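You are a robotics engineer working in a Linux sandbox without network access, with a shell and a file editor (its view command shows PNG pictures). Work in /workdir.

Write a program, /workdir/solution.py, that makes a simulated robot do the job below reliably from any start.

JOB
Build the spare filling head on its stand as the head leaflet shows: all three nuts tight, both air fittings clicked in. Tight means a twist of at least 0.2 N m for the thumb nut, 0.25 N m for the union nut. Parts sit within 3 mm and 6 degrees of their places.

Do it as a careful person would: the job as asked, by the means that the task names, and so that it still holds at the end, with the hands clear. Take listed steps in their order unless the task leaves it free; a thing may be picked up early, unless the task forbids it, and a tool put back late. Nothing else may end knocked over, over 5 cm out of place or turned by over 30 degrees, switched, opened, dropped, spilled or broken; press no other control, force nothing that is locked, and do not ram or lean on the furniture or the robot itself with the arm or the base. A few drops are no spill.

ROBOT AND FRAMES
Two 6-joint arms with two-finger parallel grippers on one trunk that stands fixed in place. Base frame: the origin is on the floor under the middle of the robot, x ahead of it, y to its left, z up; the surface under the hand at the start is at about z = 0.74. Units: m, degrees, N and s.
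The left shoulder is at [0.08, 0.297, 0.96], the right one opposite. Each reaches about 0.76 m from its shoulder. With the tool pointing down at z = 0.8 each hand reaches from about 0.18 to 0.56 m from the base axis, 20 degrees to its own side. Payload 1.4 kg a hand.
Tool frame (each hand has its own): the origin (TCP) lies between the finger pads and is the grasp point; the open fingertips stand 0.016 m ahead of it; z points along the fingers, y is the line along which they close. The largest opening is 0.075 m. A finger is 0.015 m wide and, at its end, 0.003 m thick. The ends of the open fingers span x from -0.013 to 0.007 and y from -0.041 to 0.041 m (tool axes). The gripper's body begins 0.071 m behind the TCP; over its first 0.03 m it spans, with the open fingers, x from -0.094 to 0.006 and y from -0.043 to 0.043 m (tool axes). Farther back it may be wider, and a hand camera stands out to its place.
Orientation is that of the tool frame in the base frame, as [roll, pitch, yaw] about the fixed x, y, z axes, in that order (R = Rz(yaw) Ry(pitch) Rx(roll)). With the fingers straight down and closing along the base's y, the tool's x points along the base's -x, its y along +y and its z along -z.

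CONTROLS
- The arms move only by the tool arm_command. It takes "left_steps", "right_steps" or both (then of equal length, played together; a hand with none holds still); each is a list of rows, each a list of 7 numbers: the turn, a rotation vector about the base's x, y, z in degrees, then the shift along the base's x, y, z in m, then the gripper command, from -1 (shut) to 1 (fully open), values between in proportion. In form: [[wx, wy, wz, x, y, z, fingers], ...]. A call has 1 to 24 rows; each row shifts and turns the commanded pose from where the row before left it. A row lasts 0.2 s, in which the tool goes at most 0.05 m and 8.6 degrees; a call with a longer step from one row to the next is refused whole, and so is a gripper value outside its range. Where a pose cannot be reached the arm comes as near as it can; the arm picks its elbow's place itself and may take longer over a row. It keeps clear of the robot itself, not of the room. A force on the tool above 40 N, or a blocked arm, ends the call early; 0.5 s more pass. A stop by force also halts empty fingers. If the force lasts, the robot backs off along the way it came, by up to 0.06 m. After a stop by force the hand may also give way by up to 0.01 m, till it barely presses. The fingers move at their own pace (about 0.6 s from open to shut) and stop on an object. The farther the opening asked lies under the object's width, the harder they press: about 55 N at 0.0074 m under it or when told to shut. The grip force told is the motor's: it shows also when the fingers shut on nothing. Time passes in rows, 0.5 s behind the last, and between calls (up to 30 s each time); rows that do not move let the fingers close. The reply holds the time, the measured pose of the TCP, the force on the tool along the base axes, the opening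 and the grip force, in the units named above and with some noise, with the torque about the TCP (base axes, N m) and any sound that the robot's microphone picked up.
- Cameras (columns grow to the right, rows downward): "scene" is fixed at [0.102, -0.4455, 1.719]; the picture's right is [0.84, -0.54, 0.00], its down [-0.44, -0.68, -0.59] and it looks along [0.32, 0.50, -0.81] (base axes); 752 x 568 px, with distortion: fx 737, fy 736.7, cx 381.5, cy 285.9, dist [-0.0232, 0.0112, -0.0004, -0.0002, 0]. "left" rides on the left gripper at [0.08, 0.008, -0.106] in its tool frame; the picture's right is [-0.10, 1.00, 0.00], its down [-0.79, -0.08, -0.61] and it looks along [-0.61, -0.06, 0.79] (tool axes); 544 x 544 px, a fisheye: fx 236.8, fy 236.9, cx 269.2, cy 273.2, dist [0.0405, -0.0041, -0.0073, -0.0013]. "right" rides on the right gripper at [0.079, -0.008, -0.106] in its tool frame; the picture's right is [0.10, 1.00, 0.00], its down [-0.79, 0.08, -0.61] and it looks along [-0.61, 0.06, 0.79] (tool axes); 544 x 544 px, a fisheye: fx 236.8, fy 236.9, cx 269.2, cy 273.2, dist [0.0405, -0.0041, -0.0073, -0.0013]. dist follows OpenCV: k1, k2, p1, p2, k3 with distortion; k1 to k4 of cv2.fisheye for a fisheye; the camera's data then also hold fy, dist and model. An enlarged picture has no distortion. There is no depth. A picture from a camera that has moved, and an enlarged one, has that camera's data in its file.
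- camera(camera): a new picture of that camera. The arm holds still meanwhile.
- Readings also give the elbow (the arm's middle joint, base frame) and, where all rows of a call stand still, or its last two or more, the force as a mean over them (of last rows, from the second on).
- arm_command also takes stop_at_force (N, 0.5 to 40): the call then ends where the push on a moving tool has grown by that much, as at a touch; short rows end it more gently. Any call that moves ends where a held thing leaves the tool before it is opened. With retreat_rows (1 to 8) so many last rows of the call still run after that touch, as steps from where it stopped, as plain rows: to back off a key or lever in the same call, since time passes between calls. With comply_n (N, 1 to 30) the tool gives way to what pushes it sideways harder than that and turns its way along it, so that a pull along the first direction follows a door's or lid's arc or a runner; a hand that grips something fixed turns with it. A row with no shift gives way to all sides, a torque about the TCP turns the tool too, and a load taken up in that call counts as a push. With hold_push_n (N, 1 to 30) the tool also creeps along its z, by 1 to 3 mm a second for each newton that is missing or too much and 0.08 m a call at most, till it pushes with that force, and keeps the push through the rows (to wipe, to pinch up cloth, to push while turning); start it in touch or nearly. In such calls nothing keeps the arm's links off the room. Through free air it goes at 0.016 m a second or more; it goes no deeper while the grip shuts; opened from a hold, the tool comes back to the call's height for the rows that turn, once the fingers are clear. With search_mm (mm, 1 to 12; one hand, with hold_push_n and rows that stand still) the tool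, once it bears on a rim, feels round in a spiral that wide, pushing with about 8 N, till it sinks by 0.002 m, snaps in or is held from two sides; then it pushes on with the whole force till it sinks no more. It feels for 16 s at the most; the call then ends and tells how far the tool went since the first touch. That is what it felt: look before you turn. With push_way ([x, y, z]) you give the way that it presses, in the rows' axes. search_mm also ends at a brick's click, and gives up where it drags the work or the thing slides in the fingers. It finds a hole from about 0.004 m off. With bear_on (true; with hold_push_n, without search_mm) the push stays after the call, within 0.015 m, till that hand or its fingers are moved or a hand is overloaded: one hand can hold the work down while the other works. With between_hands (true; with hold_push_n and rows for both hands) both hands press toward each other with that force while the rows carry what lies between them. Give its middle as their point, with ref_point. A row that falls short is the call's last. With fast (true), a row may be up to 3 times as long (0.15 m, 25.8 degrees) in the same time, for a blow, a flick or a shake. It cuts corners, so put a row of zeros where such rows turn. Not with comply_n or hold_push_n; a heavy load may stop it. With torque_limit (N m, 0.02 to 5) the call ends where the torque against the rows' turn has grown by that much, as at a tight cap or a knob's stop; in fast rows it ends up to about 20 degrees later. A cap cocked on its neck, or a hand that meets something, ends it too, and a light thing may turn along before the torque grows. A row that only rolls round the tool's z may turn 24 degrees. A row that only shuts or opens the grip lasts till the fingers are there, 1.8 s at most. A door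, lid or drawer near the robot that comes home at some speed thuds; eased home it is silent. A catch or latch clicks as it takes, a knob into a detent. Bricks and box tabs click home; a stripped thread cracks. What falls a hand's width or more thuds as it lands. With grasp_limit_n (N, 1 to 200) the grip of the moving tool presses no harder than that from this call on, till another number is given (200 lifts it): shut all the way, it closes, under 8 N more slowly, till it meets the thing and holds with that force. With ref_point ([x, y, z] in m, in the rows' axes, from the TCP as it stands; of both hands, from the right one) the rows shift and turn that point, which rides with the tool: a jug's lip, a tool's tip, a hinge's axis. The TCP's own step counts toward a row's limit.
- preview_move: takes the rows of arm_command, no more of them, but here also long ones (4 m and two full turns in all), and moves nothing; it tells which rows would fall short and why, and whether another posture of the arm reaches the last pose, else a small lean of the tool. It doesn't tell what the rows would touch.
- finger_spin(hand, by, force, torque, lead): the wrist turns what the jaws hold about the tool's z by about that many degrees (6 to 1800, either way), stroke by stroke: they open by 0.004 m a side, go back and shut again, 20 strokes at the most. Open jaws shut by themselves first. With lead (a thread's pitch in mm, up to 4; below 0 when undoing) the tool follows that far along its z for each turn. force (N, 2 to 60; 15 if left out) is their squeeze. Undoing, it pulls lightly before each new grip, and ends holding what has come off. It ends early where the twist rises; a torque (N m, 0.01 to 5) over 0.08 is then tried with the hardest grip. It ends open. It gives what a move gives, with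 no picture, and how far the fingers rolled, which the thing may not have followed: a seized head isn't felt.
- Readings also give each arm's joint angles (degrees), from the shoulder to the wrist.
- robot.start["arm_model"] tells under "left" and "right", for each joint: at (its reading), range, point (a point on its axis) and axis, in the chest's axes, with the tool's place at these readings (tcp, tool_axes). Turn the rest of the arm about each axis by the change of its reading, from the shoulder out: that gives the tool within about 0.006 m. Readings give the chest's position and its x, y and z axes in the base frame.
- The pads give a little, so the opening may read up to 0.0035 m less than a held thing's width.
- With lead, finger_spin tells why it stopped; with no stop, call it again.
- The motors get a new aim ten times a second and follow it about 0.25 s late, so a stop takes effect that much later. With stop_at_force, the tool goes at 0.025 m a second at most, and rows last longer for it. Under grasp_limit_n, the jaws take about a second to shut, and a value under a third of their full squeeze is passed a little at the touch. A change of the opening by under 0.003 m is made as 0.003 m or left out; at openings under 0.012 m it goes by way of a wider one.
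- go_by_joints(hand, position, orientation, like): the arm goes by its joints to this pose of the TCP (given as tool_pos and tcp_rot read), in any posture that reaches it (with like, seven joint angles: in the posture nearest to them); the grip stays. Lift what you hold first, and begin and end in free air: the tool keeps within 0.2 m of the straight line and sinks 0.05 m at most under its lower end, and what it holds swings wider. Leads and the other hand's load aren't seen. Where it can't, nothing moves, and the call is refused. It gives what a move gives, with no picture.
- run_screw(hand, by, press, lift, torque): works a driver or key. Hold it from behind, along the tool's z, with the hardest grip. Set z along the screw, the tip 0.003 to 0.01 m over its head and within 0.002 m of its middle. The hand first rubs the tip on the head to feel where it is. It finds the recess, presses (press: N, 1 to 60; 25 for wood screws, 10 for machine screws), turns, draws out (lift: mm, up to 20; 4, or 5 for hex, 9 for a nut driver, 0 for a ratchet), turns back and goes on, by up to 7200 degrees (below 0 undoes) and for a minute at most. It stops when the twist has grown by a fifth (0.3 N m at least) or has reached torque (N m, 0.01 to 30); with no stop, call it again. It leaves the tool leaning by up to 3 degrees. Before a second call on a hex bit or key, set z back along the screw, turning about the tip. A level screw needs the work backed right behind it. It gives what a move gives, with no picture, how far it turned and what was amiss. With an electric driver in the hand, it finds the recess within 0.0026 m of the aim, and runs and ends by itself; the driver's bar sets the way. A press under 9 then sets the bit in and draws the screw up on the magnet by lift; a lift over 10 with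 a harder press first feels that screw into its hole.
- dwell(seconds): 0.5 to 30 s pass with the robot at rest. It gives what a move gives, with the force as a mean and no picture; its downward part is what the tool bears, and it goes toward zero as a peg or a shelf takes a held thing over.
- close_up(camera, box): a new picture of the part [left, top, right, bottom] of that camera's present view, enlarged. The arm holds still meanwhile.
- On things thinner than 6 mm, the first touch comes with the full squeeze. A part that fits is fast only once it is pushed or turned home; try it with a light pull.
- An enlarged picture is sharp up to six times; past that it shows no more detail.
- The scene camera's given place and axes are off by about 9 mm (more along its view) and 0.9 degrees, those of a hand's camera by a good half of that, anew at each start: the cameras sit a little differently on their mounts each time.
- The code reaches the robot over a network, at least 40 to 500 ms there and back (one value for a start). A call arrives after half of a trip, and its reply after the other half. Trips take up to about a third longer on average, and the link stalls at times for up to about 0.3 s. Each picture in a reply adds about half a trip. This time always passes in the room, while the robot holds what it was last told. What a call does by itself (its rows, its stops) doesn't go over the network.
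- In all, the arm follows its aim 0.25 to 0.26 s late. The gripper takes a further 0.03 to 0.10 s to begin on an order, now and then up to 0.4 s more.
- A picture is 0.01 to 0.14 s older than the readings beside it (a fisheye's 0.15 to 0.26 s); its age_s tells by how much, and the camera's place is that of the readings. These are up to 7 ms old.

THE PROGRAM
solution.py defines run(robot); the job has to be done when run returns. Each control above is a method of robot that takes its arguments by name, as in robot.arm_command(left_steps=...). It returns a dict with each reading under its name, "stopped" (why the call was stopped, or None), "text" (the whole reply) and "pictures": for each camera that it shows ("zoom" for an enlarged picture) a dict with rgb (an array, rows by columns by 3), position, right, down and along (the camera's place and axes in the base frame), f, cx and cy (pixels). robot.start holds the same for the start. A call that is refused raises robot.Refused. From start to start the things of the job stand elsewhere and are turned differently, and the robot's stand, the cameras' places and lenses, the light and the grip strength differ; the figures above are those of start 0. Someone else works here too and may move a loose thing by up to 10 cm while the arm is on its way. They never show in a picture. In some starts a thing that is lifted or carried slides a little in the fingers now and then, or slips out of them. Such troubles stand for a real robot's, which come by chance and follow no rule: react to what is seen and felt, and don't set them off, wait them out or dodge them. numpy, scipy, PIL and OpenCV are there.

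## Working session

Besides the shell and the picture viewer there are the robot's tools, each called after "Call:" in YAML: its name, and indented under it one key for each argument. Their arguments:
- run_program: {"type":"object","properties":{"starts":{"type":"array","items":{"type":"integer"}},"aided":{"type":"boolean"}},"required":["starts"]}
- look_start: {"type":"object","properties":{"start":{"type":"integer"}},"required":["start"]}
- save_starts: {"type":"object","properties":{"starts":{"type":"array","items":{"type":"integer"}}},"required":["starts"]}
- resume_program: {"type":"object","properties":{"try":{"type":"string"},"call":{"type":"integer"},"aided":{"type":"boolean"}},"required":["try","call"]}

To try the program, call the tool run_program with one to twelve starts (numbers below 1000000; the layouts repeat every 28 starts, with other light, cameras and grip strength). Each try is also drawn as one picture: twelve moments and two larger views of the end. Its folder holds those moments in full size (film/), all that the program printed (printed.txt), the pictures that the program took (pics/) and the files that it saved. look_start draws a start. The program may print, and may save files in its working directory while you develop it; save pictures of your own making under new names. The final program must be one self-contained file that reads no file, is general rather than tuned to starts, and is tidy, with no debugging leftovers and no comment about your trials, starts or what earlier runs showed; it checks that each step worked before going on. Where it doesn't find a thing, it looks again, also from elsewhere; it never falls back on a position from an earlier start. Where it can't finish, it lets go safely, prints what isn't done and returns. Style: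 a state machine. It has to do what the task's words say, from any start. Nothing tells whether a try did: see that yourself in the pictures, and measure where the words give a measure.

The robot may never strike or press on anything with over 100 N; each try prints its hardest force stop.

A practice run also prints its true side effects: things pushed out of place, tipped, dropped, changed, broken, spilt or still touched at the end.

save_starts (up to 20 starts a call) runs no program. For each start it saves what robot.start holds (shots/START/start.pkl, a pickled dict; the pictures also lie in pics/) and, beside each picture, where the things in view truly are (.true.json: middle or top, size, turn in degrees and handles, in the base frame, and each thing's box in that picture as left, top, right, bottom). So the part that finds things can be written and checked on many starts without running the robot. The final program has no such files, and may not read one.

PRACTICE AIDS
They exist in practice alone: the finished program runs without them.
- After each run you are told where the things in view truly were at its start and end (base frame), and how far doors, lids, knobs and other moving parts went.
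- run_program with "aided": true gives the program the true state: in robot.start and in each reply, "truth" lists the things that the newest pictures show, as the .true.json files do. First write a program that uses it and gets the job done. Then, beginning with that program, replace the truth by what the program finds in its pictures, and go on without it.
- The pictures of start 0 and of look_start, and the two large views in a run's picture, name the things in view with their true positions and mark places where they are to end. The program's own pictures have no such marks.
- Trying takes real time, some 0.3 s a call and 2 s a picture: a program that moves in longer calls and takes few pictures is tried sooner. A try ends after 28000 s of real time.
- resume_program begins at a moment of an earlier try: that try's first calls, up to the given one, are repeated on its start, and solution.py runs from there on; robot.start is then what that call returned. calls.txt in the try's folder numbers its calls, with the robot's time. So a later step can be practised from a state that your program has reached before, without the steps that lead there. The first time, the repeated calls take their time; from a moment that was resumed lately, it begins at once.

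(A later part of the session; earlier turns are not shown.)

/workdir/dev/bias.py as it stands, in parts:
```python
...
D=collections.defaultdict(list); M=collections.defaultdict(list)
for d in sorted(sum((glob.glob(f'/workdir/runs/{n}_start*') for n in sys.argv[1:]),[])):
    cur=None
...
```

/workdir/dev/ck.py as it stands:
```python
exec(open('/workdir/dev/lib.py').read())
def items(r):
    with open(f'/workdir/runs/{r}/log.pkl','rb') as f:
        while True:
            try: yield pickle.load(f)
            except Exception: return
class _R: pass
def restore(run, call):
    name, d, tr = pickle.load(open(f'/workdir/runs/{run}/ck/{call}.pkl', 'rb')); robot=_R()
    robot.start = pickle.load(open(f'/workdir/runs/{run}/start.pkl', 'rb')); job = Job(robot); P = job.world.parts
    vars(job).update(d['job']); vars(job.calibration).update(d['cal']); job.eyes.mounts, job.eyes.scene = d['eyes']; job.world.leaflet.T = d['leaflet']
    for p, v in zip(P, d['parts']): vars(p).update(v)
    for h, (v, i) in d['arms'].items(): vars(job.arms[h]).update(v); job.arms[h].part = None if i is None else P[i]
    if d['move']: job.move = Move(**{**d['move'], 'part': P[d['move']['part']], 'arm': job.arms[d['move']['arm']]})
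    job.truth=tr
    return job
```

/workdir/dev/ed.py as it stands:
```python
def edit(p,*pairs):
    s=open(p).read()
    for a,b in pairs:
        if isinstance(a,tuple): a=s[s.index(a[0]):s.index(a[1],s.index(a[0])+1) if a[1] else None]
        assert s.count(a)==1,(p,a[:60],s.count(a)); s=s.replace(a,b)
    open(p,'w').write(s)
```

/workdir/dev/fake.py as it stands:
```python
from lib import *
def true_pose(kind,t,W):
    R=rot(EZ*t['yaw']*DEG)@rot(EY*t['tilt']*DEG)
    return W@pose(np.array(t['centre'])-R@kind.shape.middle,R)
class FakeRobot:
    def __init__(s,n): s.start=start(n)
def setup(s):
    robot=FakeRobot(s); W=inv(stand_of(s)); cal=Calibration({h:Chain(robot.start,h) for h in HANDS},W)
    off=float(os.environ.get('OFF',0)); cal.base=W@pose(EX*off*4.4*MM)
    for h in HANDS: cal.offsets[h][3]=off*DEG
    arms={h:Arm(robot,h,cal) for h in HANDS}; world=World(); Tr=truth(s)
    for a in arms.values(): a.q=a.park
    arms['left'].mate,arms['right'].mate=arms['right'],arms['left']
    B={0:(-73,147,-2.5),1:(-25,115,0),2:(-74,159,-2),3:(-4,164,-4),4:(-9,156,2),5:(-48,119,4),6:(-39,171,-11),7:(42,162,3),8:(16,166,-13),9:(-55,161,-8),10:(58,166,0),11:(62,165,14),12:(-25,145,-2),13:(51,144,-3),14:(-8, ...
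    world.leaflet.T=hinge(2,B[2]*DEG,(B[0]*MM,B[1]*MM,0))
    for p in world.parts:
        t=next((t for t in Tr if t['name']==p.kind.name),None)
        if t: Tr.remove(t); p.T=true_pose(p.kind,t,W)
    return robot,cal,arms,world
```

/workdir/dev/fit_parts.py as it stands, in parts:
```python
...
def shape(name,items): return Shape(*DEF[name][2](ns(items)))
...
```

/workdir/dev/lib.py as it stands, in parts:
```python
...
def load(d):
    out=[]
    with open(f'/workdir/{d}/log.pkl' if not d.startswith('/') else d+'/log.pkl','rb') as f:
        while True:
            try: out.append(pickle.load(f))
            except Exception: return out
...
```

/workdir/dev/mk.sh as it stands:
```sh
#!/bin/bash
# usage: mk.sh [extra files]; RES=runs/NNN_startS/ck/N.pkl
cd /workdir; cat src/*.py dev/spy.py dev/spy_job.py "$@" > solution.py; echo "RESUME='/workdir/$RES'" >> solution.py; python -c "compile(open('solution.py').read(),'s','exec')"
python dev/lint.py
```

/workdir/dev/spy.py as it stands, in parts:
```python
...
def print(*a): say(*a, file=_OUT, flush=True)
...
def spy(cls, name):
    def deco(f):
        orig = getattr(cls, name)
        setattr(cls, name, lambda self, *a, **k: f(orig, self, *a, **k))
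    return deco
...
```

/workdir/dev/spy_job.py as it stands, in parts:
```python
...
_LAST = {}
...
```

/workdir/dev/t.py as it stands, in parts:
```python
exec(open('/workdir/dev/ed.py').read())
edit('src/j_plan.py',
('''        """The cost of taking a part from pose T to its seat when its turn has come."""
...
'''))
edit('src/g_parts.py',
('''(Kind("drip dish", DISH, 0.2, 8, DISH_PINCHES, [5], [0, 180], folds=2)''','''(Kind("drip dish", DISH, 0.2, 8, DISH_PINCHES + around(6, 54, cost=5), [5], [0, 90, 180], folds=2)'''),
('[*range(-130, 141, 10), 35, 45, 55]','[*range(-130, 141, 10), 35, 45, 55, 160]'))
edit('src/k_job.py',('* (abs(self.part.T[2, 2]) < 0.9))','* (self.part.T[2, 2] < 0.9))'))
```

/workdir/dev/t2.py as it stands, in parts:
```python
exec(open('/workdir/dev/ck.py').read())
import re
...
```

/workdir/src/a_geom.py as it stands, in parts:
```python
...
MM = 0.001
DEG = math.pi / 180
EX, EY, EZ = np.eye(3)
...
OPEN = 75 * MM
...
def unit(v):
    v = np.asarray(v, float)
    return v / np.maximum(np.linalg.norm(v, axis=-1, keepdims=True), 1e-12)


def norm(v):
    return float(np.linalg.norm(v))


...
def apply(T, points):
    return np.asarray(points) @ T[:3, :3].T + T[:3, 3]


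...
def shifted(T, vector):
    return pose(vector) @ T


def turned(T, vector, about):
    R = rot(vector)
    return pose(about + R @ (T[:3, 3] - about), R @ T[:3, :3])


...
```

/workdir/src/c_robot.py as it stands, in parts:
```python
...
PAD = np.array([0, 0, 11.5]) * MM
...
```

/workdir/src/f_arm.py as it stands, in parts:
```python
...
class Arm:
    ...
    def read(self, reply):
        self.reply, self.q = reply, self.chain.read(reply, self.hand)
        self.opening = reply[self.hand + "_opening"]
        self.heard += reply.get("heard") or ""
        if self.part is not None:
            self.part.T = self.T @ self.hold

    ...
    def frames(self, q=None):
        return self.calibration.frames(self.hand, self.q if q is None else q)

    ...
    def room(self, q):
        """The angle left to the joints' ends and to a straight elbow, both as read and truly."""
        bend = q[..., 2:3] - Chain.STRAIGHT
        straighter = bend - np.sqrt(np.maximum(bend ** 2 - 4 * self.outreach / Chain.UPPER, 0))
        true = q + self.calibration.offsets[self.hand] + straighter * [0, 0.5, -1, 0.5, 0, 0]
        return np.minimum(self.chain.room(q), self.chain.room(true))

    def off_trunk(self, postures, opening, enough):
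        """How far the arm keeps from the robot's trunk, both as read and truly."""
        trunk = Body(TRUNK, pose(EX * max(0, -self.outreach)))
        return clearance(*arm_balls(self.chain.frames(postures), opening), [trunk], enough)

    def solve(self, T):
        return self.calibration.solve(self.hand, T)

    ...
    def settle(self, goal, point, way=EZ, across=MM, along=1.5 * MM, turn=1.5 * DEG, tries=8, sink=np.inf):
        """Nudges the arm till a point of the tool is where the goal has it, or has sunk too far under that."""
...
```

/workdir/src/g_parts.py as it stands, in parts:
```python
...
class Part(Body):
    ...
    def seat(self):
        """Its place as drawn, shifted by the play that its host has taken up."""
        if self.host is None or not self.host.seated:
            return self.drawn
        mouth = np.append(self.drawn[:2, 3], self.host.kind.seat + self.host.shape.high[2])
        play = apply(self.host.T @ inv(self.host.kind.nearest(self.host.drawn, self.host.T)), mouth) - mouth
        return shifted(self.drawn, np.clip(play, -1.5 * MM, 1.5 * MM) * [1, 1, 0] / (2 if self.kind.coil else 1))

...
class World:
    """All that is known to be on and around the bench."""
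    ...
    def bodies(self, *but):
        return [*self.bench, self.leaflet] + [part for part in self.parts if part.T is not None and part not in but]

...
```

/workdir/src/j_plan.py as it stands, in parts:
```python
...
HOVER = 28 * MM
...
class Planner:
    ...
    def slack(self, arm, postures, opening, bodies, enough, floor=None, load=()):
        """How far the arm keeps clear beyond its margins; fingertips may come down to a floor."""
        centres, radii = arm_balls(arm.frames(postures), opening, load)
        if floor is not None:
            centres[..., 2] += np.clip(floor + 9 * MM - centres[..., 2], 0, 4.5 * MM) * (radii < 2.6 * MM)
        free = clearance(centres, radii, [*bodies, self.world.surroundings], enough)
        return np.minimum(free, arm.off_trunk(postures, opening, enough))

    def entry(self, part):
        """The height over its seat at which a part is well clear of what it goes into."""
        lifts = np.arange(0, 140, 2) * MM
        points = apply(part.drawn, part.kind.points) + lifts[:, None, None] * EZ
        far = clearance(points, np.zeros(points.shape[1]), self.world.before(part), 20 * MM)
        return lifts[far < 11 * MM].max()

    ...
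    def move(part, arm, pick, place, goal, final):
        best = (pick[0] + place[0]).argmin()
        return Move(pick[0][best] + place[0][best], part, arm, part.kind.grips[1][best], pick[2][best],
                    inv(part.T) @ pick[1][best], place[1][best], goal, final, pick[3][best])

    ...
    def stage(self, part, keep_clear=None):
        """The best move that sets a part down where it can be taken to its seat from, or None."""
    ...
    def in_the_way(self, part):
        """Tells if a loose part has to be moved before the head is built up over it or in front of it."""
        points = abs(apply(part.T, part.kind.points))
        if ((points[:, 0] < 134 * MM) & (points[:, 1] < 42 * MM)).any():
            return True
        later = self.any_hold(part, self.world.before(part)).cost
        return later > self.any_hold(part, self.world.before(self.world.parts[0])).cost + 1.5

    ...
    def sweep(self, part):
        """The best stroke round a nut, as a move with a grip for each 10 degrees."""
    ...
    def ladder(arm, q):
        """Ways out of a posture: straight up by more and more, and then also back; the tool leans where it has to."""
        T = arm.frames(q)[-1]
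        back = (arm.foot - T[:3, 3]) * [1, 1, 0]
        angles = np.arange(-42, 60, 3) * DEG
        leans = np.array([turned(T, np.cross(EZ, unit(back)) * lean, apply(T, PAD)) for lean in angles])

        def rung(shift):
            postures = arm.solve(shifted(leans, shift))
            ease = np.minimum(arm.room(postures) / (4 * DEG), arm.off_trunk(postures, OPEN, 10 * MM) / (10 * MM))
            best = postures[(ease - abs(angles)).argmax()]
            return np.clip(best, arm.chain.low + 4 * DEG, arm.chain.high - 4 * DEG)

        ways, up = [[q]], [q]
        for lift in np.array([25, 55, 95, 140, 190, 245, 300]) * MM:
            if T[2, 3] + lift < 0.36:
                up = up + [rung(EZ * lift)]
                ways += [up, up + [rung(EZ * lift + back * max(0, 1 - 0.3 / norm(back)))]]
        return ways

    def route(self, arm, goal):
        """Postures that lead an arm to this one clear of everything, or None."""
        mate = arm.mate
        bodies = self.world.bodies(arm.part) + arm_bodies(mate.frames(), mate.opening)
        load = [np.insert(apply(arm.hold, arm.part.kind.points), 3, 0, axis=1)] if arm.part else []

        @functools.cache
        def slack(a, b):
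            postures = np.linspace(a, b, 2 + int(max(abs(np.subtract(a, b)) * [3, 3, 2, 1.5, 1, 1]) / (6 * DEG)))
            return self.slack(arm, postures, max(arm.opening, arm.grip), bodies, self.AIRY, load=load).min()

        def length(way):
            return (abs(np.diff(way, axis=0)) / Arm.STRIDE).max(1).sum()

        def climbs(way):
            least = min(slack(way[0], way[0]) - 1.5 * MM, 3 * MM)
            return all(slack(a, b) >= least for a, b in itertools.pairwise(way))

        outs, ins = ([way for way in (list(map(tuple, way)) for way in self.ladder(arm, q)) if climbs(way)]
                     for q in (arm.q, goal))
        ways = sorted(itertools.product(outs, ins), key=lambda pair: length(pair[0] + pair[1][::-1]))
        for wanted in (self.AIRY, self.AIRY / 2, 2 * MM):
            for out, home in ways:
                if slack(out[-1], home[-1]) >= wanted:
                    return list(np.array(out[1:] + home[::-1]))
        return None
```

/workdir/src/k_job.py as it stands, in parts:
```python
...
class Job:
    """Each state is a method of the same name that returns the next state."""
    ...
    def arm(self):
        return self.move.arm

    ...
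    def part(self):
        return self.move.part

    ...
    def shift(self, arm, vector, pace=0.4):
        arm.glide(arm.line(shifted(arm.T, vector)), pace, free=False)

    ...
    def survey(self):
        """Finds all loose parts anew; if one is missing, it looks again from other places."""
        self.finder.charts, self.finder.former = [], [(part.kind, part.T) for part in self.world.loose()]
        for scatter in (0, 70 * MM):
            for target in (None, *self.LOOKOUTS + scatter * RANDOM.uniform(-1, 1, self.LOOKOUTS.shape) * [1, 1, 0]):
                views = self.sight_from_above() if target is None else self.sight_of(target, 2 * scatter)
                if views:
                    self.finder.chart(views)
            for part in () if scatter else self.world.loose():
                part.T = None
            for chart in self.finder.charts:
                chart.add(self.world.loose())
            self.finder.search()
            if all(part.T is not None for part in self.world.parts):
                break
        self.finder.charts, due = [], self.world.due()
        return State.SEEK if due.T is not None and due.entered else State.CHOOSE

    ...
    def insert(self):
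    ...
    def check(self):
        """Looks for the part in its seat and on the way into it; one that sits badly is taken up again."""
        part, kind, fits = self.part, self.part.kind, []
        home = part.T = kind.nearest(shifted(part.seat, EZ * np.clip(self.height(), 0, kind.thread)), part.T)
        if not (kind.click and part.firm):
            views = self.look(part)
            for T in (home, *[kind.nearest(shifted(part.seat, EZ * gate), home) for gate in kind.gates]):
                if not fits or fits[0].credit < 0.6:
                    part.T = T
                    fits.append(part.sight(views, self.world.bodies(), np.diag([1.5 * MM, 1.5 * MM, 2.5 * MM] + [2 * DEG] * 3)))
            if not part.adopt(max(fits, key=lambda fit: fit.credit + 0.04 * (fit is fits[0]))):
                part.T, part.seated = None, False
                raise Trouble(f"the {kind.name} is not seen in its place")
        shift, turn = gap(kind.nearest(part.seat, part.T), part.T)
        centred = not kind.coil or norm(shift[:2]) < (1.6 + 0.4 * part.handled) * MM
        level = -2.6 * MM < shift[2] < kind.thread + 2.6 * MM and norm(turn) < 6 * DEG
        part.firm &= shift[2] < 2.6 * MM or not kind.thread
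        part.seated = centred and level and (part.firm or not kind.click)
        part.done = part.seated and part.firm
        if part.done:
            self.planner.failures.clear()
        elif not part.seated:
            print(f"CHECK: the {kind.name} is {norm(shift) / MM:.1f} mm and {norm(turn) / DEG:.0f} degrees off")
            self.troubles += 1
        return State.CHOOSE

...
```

```bash
cd /workdir; cat > dev/true.py <<'E'
exec(open('/workdir/dev/ck.py').read())
W0=World()
for d in sorted(sum((glob.glob(f'/workdir/runs/{n}_start*') for n in sys.argv[1:]),[])):
    last={}
    for c in sorted(int(os.path.basename(c)[:-4]) for c in glob.glob(d+'/ck/*.pkl')):
        tr=pickle.load(open(f'{d}/ck/{c}.pkl','rb'))[2]; t=tr.get('now') or []; t=t['things'] if isinstance(t,dict) else t
        for x in t:
            for i,p in enumerate(W0.parts):
                e=apply(tr['W'],x['centre'])-apply(p.drawn,p.shape.middle)
                if x['name']==p.kind.name and norm(e)<.02: last[i]=e
    print(d.split('/')[-1],' '.join('%s %.1f,%.1f'%(W0.parts[i].kind.name.split()[-1][:4],*(e[:2]/MM)) for i,e in sorted(last.items()) if i>2 and i not in (4,5)).replace('.0','').replace('-0,','0,').replace('-0 ','0 '))
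E
python dev/true.py 029 032
```

```text
029_start1 plat 0,0 body 0,0 line 0,0 stem 0,-1 gask 0,0 spri -1,-2 cyli -1,0 nut 0,0 eye 0,0 grip -1,1 fitt -1,1 fitt -1,0
029_start10 plat 0,0 body 0,-1 line 0,-1 stem 0,-1 gask 0,-1
029_start11 plat 0,0 body 0,0 line 0,0 stem -1,-1 gask 0,0 spri 0,-1 cyli 0,-1 nut 0,0 eye 0,0 grip 0,1 fitt 0,1 fitt 0,-1
029_start15 plat 0,0 body 0,0 line 0,-1 stem 0,0 gask -1,-1 spri 0,-1 cyli 0,-1 nut 0,0 eye 0,0 grip 0,0 fitt 0,0 fitt 0,-1
029_start16 plat 0,0 body 0,-1 line 0,-1 stem 0,1 gask 1,0 spri 0,0 cyli 0,-1 nut 0,-1 eye 0,1 grip 1,0 fitt 1,0 fitt 0,-1
029_start2 plat 0,0 body 0,0 line 0,0 stem 1,1 gask 0,0 spri 1,1 cyli 0,0 nut 0,0 eye 0,0 grip 1,1 fitt 1,1 fitt 0,0
029_start4 plat 0,0 body 1,0 line 0,0 stem 1,1 gask 0,0
029_start7 plat 1,0 body 1,0 line 0,-1 stem 0,-2 gask 0,-1 spri 1,-1 cyli 1,-1 nut 1,0 eye 1,1 grip 1,1 fitt 1,1 fitt 1,-1
032_start28 plat 1,0 body 1,0 line 1,0 stem 2,0 gask 1,0 spri 1,-1 cyli 1,0 nut 1,0 eye 1,0 grip 1,1 fitt 1,1 fitt 1,0
032_start34 plat 1,0 body 1,-1 line 1,0 stem 2,0 gask 1,0 spri 1,0 cyli 1,-1 nut 1,-1 eye 1,0 grip 1,0 fitt 1,0 fitt 1,-1
032_start36 plat 0,0 body 0,0 line 1,0 stem -1,-1 gask 2,4 spri 3,6 cyli 0,0 nut 0,0 eye 0,1 grip 0,1 fitt 0,1 fitt 0,0
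032_start37 plat 0,0 body 0,0 line 0,0 stem 0,0 gask 1,0 spri 1,-1 cyli 0,-1 nut 0,0 eye 0,0 grip 0,0 fitt 0,0 fitt 0,-1
032_start38 plat 0,-1 body 0,-1 line 0,0 stem -1,0 gask 0,0 spri 0,-2 cyli 0,-1 nut 0,-1 eye 0,-1 grip -1,0 fitt -1,0 fitt 0,-1
032_start41 plat 0,0 body 1,0 line 1,0 stem 2,0 gask 1,0 spri 2,-2 cyli 1,0 nut 1,0 eye 1,1 grip 0,1 fitt 0,1 fitt 1,0
032_start42 plat 0,0 body 0,0 line 0,0 stem 1,0 gask 0,0 spri 0,0 cyli 0,0 nut 0,0 eye 0,0 grip 0,1 fitt 0,1 fitt 0,0
032_start45 plat 1,0 body 1,0 line 1,0 stem 1,0 gask 1,0 spri -1,-2 cyli 1,0 nut 1,0 eye 0,0 grip 1,0 fitt 1,0 fitt 1,0
```

```bash
cd /workdir; python - <<'E'
exec(open('/workdir/dev/ed.py').read())
edit('src/g_parts.py',(' * [1, 1, 0] / (2 if self.kind.coil else 1))',' * [1, 1, 0])'))
edit('src/k_job.py',('(1.6 + 0.4 * part.handled)','(1.5 + 0.3 * part.handled)'))
E
cat > /tmp/a.py <<'E'
import sys; sys.path.insert(0,'/workdir/dev')
from fake import *
robot,cal,arms,world=setup(1); P=Planner(arms,cal,world)
for p in world.parts[-2:]:
    if p.T is not None and P.in_the_way(p):
        m=P.stage(p); a=m.arm; T=p.T@m.grip; print(p.middle/MM, m.goal[:3,3]/MM, P.entry(p))
        for T in (T,m.place):
            q=a.solve(shifted(T,EZ*HOVER))
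            for w in P.ladder(a,q): print(len(w), w[-1]/DEG, a.off_trunk(w[-1][None],.012,.05)/MM, P.slack(a,np.linspace(w[-2:][0],w[-1],7),.012,world.bodies(p),.05)/MM)
E
OFF=-5 python /tmp/a.py
```

```text
[-76.  -6.  16.] [316.08 -90.25   8.23] 0.018000000000000002
1 [-24.55  31.86  31.22  -4.    36.23 -39.57] [50.] [13.42 13.42 13.42 13.42 13.42 13.42 13.42]
2 [-24.55  27.71  30.18   1.2   36.23 -39.57] [50.] [13.42 13.8  13.82 14.27 14.48 14.69 15.03]
3 [-27.03  15.57  39.36  27.84  33.46 -44.31] [12.42] [15.03 18.45 32.1  48.06 48.83 30.49 12.42]
3 [-24.55  23.26  28.2    7.64  36.23 -39.57] [50.] [15.03 15.58 15.81 17.05 18.97 20.42 20.44]
4 [-27.03  11.21  36.4   35.17  33.46 -44.31] [12.47] [20.44 24.41 37.41 50.   48.82 30.51 12.47]
4 [-24.55  18.35  24.36  16.39  36.23 -39.57] [50.] [20.44 21.15 21.77 22.79 25.19 28.   31.14]
5 [-28.24  -0.01  40.48  33.92  35.77 -45.01] [12.81] [31.14 36.86 48.32 50.   43.35 23.44 12.81]
5 [-24.55  14.33  18.44  26.34  36.23 -39.57] [50.] [31.14 35.82 41.12 46.95 50.   50.   50.  ]
6 [-30.14 -12.78  45.26  30.54  39.34 -45.45] [31.79] [50.   50.   50.   50.   39.55 35.85 31.79]
6 [-24.55  11.79   9.87  37.45  36.23 -39.57] [50.] [50. 50. 50. 50. 50. 50. 50.]
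7 [-30.14 -15.38  35.5   42.91  39.34 -45.45] [50.] [50. 50. 50. 50. 50. 50. 50.]
7 [-24.55  11.42  -2.21  49.9   36.23 -39.57] [50.] [50. 50. 50. 50. 50. 50. 50.]
8 [-30.14 -15.36  22.97  55.42  39.34 -45.45] [50.] [50. 50. 50. 50. 50. 50. 50.]
8 [-24.55  13.94 -18.05  63.23  36.23 -39.57] [50.] [50. 50. 50. 50. 50. 50. 50.]
9 [-30.14 -12.78   8.29  67.53  39.34 -45.45] [50.] [50. 50. 50. 50. 50. 50. 50.]
1 [-55.14  57.33 -13.25   1.28  -3.67   3.19] [50.] [26.41 26.41 26.41 26.41 26.41 26.41 26.41]
2 [-55.14  54.39 -13.9    4.87  -3.67   3.19] [50.] [26.41 30.56 34.72 38.77 41.78 44.89 48.09]
3 [-54.71  22.55  27.41  38.18  -3.23   3.88] [-4.54] [48.09 33.79 32.49 38.82 14.63  0.09 -4.54]
3 [-55.14  51.3  -15.48   9.55  -3.67   3.19] [50.] [48.09 50.   50.   50.   50.   50.   50.  ]
4 [-54.71  18.92  24.48  44.75  -3.23   3.88] [8.63] [50.   50.   50.   38.51 14.35 21.24  8.63]
4 [-55.14  48.02 -19.04  16.4   -3.67   3.19] [50.] [50. 50. 50. 50. 50. 50. 50.]
5 [-54.46  -0.59  39.41  31.31  -3.7    4.  ] [11.61] [50.   50.   50.   33.56 41.27 30.47 11.61]
5 [-55.14  45.67 -25.31  25.01  -3.67   3.19] [50.] [50. 50. 50. 50. 50. 50. 50.]
6 [-54.3  -11.9   41.56  31.45  -3.98   4.02] [23.19] [50.   50.   50.   50.   50.   48.51 23.19]
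6 [-55.14  45.29 -36.02  36.11  -3.67   3.19] [50.] [50. 50. 50. 50. 50. 50. 50.]
7 [-53.97 -26.79  47.53  25.36  -4.55   3.97] [50.] [50. 50. 50. 50. 50. 50. 50.]
7 [-55.13  44.3  -44.93  43.    -3.7    3.17] [50.] [50. 50. 50. 50. 50. 50. 50.]
8 [-53.97 -26.89  35.06  37.92  -4.55   3.97] [50.] [50. 50. 50. 50. 50. 50. 50.]
8 [-55.1   41.13 -47.95  43.18  -3.77   3.12] [50.] [50. 50. 50. 50. 50. 50. 50.]
9 [-53.97 -24.39  20.98  49.51  -4.55   3.97] [50.] [50. 50. 50. 50. 50. 50. 50.]
```

```bash
cd /workdir; cat > /tmp/a.py <<'E'
import sys; sys.path.insert(0,'/workdir/dev')
from fake import *
robot,cal,arms,world=setup(1); P=Planner(arms,cal,world)
for p in world.parts[4:]:
    if p.T is not None and P.in_the_way(p):
        m=P.stage(p); a=m.arm; T=p.T@m.grip; print(p.middle/MM, m.goal[:3,3]/MM, m.opening, m.tight); p.T=m.goal
        for T in (m.place,) if p.kind.click else ():
            q=a.solve(shifted(T,EZ*HOVER))
            for w in P.ladder(a,q)[:7]: print(len(w), w[-1]/DEG, a.off_trunk(w[-1][None],.012,.05)/MM, P.slack(a,np.linspace(w[-2:][0],w[-1],7),.012,world.bodies(p),.05)/MM)
E
OFF=-5 python /tmp/a.py
```

```text
[70. 67. 10.] [ 209.5 -142.5    0. ] 0.044000000000000004 False
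[-76.  -6.  16.] [ 196.08 -210.25    8.23] 0.04021102685645522 False
1 [-60.05  31.57  39.31 -25.28   0.04  -0.04] [1.74] [1.74 1.74 1.74 1.74 1.74 1.74 1.74]
2 [-60.05  44.92 -10.03  46.8    0.03  -0.04] [11.13] [ 1.74 -2.95 -0.13  3.92  7.14  9.54 11.13]
3 [-60.06  11.14  44.74  17.09   0.04  -0.04] [-27.4] [ 11.13   8.06   6.92   4.19  -8.01 -13.98 -27.4 ]
3 [-60.05  34.48   1.92  36.27   0.04  -0.04] [16.06] [11.13  9.87 10.84 12.27 13.62 14.88 16.06]
4 [-60.06  -4.64  61.22  -1.65   0.04  -0.04] [-33.37] [ 16.06  13.61   8.95   1.97  -7.4  -19.18 -33.37]
4 [-60.05  20.5   18.91  18.22   0.04  -0.04] [15.14] [16.06 16.06 16.01 15.89 15.71 15.46 15.14]
5 [-60.06 -17.    65.29  -2.36   0.05  -0.04] [-19.73] [ 15.14  16.34  14.78  10.4    3.18  -6.89 -19.73]
```

```bash
cd /workdir; python - <<'E'
exec(open('/workdir/dev/ed.py').read())
edit('src/j_plan.py',(('        angles = np.arange(-42','    def route('),'''        leans, aheads = np.array(list(itertools.product(np.arange(-30, 60, 3) * DEG, (0, 15 * MM)))).T
        tools = np.array([shifted(turned(T, np.cross(EZ, unit(back)) * lean, apply(T, PAD)), EY * ahead)
                          for lean, ahead in zip(leans, aheads)])

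        def rung(shift):
            postures = arm.solve(shifted(tools, shift))
            ease = np.minimum(arm.room(postures) / (4 * DEG), arm.off_trunk(postures, OPEN, 10 * MM) / (10 * MM))
            best = postures[(ease - abs(leans) * 0.2 / shift[2] - aheads / 0.05).argmax()]
            return np.clip(best, arm.chain.low + 4 * DEG, arm.chain.high - 4 * DEG)

        ways, up = [[q]], [q]
        for lift in np.array([25, 55, 95, 140, 190, 245, 300]) * MM:
            if T[2, 3] + lift < 0.36:
                up = up + [rung(EZ * lift)]
                ways += [up, up + [rung(EZ * lift + back * max(0, 1 - 0.3 / norm(back)))]]
        return ways

'''))
E
OFF=-5 python /tmp/a.py; cat > /tmp/b.py <<'E'
exec(open('/workdir/dev/ck.py').read())
job=restore('032_start36',1155); a=job.arms['left']; t=time.time(); L=job.planner.ladder(a,a.q); print(time.time()-t)
for w in L: print(len(w),w[-1]/DEG,a.room(w[-1])/DEG,a.frames(w[-1])[-1][:3,3]/MM)
p=job.world.parts[12]; m=job.planner.sweep(p); print(m.arm.hand,len(m.grip),m.arm.solve(p.seat@m.grip)[::4]/DEG)
E
python /tmp/b.py
cat > dev/exp7.py <<'E'
Job.MOST_TROUBLES = 14
@spy(Job,'release')
def _(orig,self):
    if self.part.kind.hoop and self.move.final and 'cock' not in _LAST:
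        _LAST['cock']=1; a=self.arm; a.settle(shifted(a.T,[1.3*MM,0,1.5*MM]),PAD,across=0.4*MM,along=MM)
    return orig(self)
E
dev/mk.sh dev/exp7.py
```

```text
[70. 67. 10.] [ 209.5 -142.5    0. ] 0.044000000000000004 False
[-76.  -6.  16.] [ 196.08 -210.25    8.23] 0.04021102685645522 False
1 [-60.05  31.57  39.31 -25.28   0.04  -0.04] [1.74] [1.74 1.74 1.74 1.74 1.74 1.74 1.74]
2 [-57.96  27.8   36.65 -18.85  -1.54   1.34] [3.96] [ 1.74  4.3   0.92 -3.25 -0.82  1.58  3.96]
3 [-56.53   5.06  71.53 -30.66  -2.61   2.28] [-41.21] [  3.96  -7.04 -18.55 -19.99 -22.02 -31.76 -41.21]
3 [-57.96  22.6   35.14 -12.13  -1.54   1.34] [3.97] [3.96 4.08 4.15 4.18 4.16 4.08 3.97]
4 [-57.01  -1.46  56.35   3.07  -1.79   2.39] [-24.79] [  3.97  -6.88 -18.05 -29.49 -32.6  -28.18 -24.79]
4 [-60.05  20.5   18.91  18.22   0.04  -0.04] [15.14] [ 3.97  2.89  1.52 -0.14 -2.09  1.03 15.14]
5 [-56.66 -13.39  60.67   1.68  -2.4    2.32] [-10.89] [ 15.14  16.67  15.89  12.76   7.25  -0.65 -10.89]
0.008318185806274414
1 [-27.72  53.4  -50.6   76.5   -9.39  80.37] -16.1441778022627 [ 31.45  12.59 173.67]
2 [-27.79  44.13 -39.04  68.21  -9.19  80.32] 3.937009564996353 [ 30.92  11.51 198.56]
3 [-28.89   4.93  16.69  57.94  -9.3   79.18] 21.692370979990123 [ -51.46 -158.37  198.68]
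3 [-27.87  36.78 -32.25  62.77  -8.97  80.29] 13.040581399340914 [ 30.42  10.47 228.3 ]
4 [-28.89   4.4   10.43  64.75  -9.3   79.18] 14.680963148034179 [ -51.46 -158.37  228.68]
4 [-27.91  35.21 -38.12  67.19  -8.85  80.28] 5.602057379422479 [ 30.17   9.95 268.13]
5 [-28.89   4.89   0.78  73.89  -9.3   79.18] 5.135128771829666 [ -51.46 -158.37  268.68]
5 [-28.04  26.57 -31.68  60.4   -8.49  80.29] 15.525875259821166 [ 29.46   8.48 312.43]
6 [-29.21  -1.84  -1.63  74.    -8.76  78.94] 4.90667474985302 [ -52.23 -159.96  313.42]
left 13 [[-28.95  45.24 -30.    57.87  17.75 -55.35]
 [-27.8   39.84 -20.09  44.59   6.72 -14.71]
 [-26.19  39.84 -20.12  45.11  -7.4   24.56]
 [-24.94  45.3  -30.16  59.29 -17.82  65.63]]
```

```bash
cd /workdir && ls runs | tail -8 && wc -l src/*.py solution.py && tail -30 solution.py
```

```text
032_start41
032_start42
032_start45
033_start36
034_start36
035_start36
036_start36
037_start36
   196 src/a_geom.py
   301 src/b_shapes.py
    77 src/c_models.py
    73 src/c_robot.py
   322 src/d_view.py
    92 src/e_calib.py
   235 src/f_arm.py
   182 src/g_parts.py
   110 src/h_sight.py
   237 src/i_find.py
   310 src/j_plan.py
   514 src/k_job.py
  2825 solution.py
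  5474 total
    if robot.start.get('t') == 0:
        job, state = Job(robot), State.ORIENT
        _TRUTH['now'] = robot.start.get('truth')
        g = [t for t in _things() if 'gasket' in t['name']]
        if g: _TRUTH['W'] = inv(hinge(2, -90 * DEG, [*(np.round((np.array(g[0]['centre'][:2]) + [.145, .27]) / .05) * .05 + [.015, .02]), .74]))
    else:
        job, state = _restore(robot, RESUME)
    pickle.dump(robot.start, open('start.pkl', 'wb'))
    _LAST['job'] = job
    try: job.run(state)
    except Exception: print(traceback.format_exc()); say(traceback.format_exc()[-200:])
    say('done', sum(p.done for p in job.world.parts), 'troubles', job.troubles, 'cpu %.0f' % time.process_time(), 'MB', __import__('resource').getrusage(0).ru_maxrss // 1024)
@spy(Finder, 'accept')
def _(orig, self, part, T):
    sc = self.template(part.kind).scores(self.charts, T[None])[0]; orig(self, part, T)
    _LAST.setdefault('acc', []).append('%s %d %s%s' % (part.kind.name.split()[-1], sc * 100, (part.middle / MM).round().astype(int).tolist(), '' if T[2, 2] > .995 else T[:3, 2].round(2).tolist()))
@spy(Finder, 'search')
def _(orig, self, *a):
    _LAST['acc'] = []; orig(self, *a); print('  reg', '|'.join(_LAST['reg'][-9:])); print('  found', len(self.charts), ' | '.join(_LAST['acc']), 'MISSING', [p.kind.name for p in self.world.parts if p.T is None])
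@spy(Finder, 'chart')
def _(orig, self, views):
    orig(self, views)
    if len(views) > 1: dump('chart', [pack(v) for v in views], {h: (a.q, a.opening, a.frames()) for h, a in _LAST['job'].arms.items()}, _CALLS[0])
Job.MOST_TROUBLES = 14
@spy(Job,'release')
def _(orig,self):
    if self.part.kind.hoop and self.move.final and 'cock' not in _LAST:
        _LAST['cock']=1; a=self.arm; a.settle(shifted(a.T,[1.3*MM,0,1.5*MM]),PAD,across=0.4*MM,along=MM)
    return orig(self)
RESUME='/workdir/'
```

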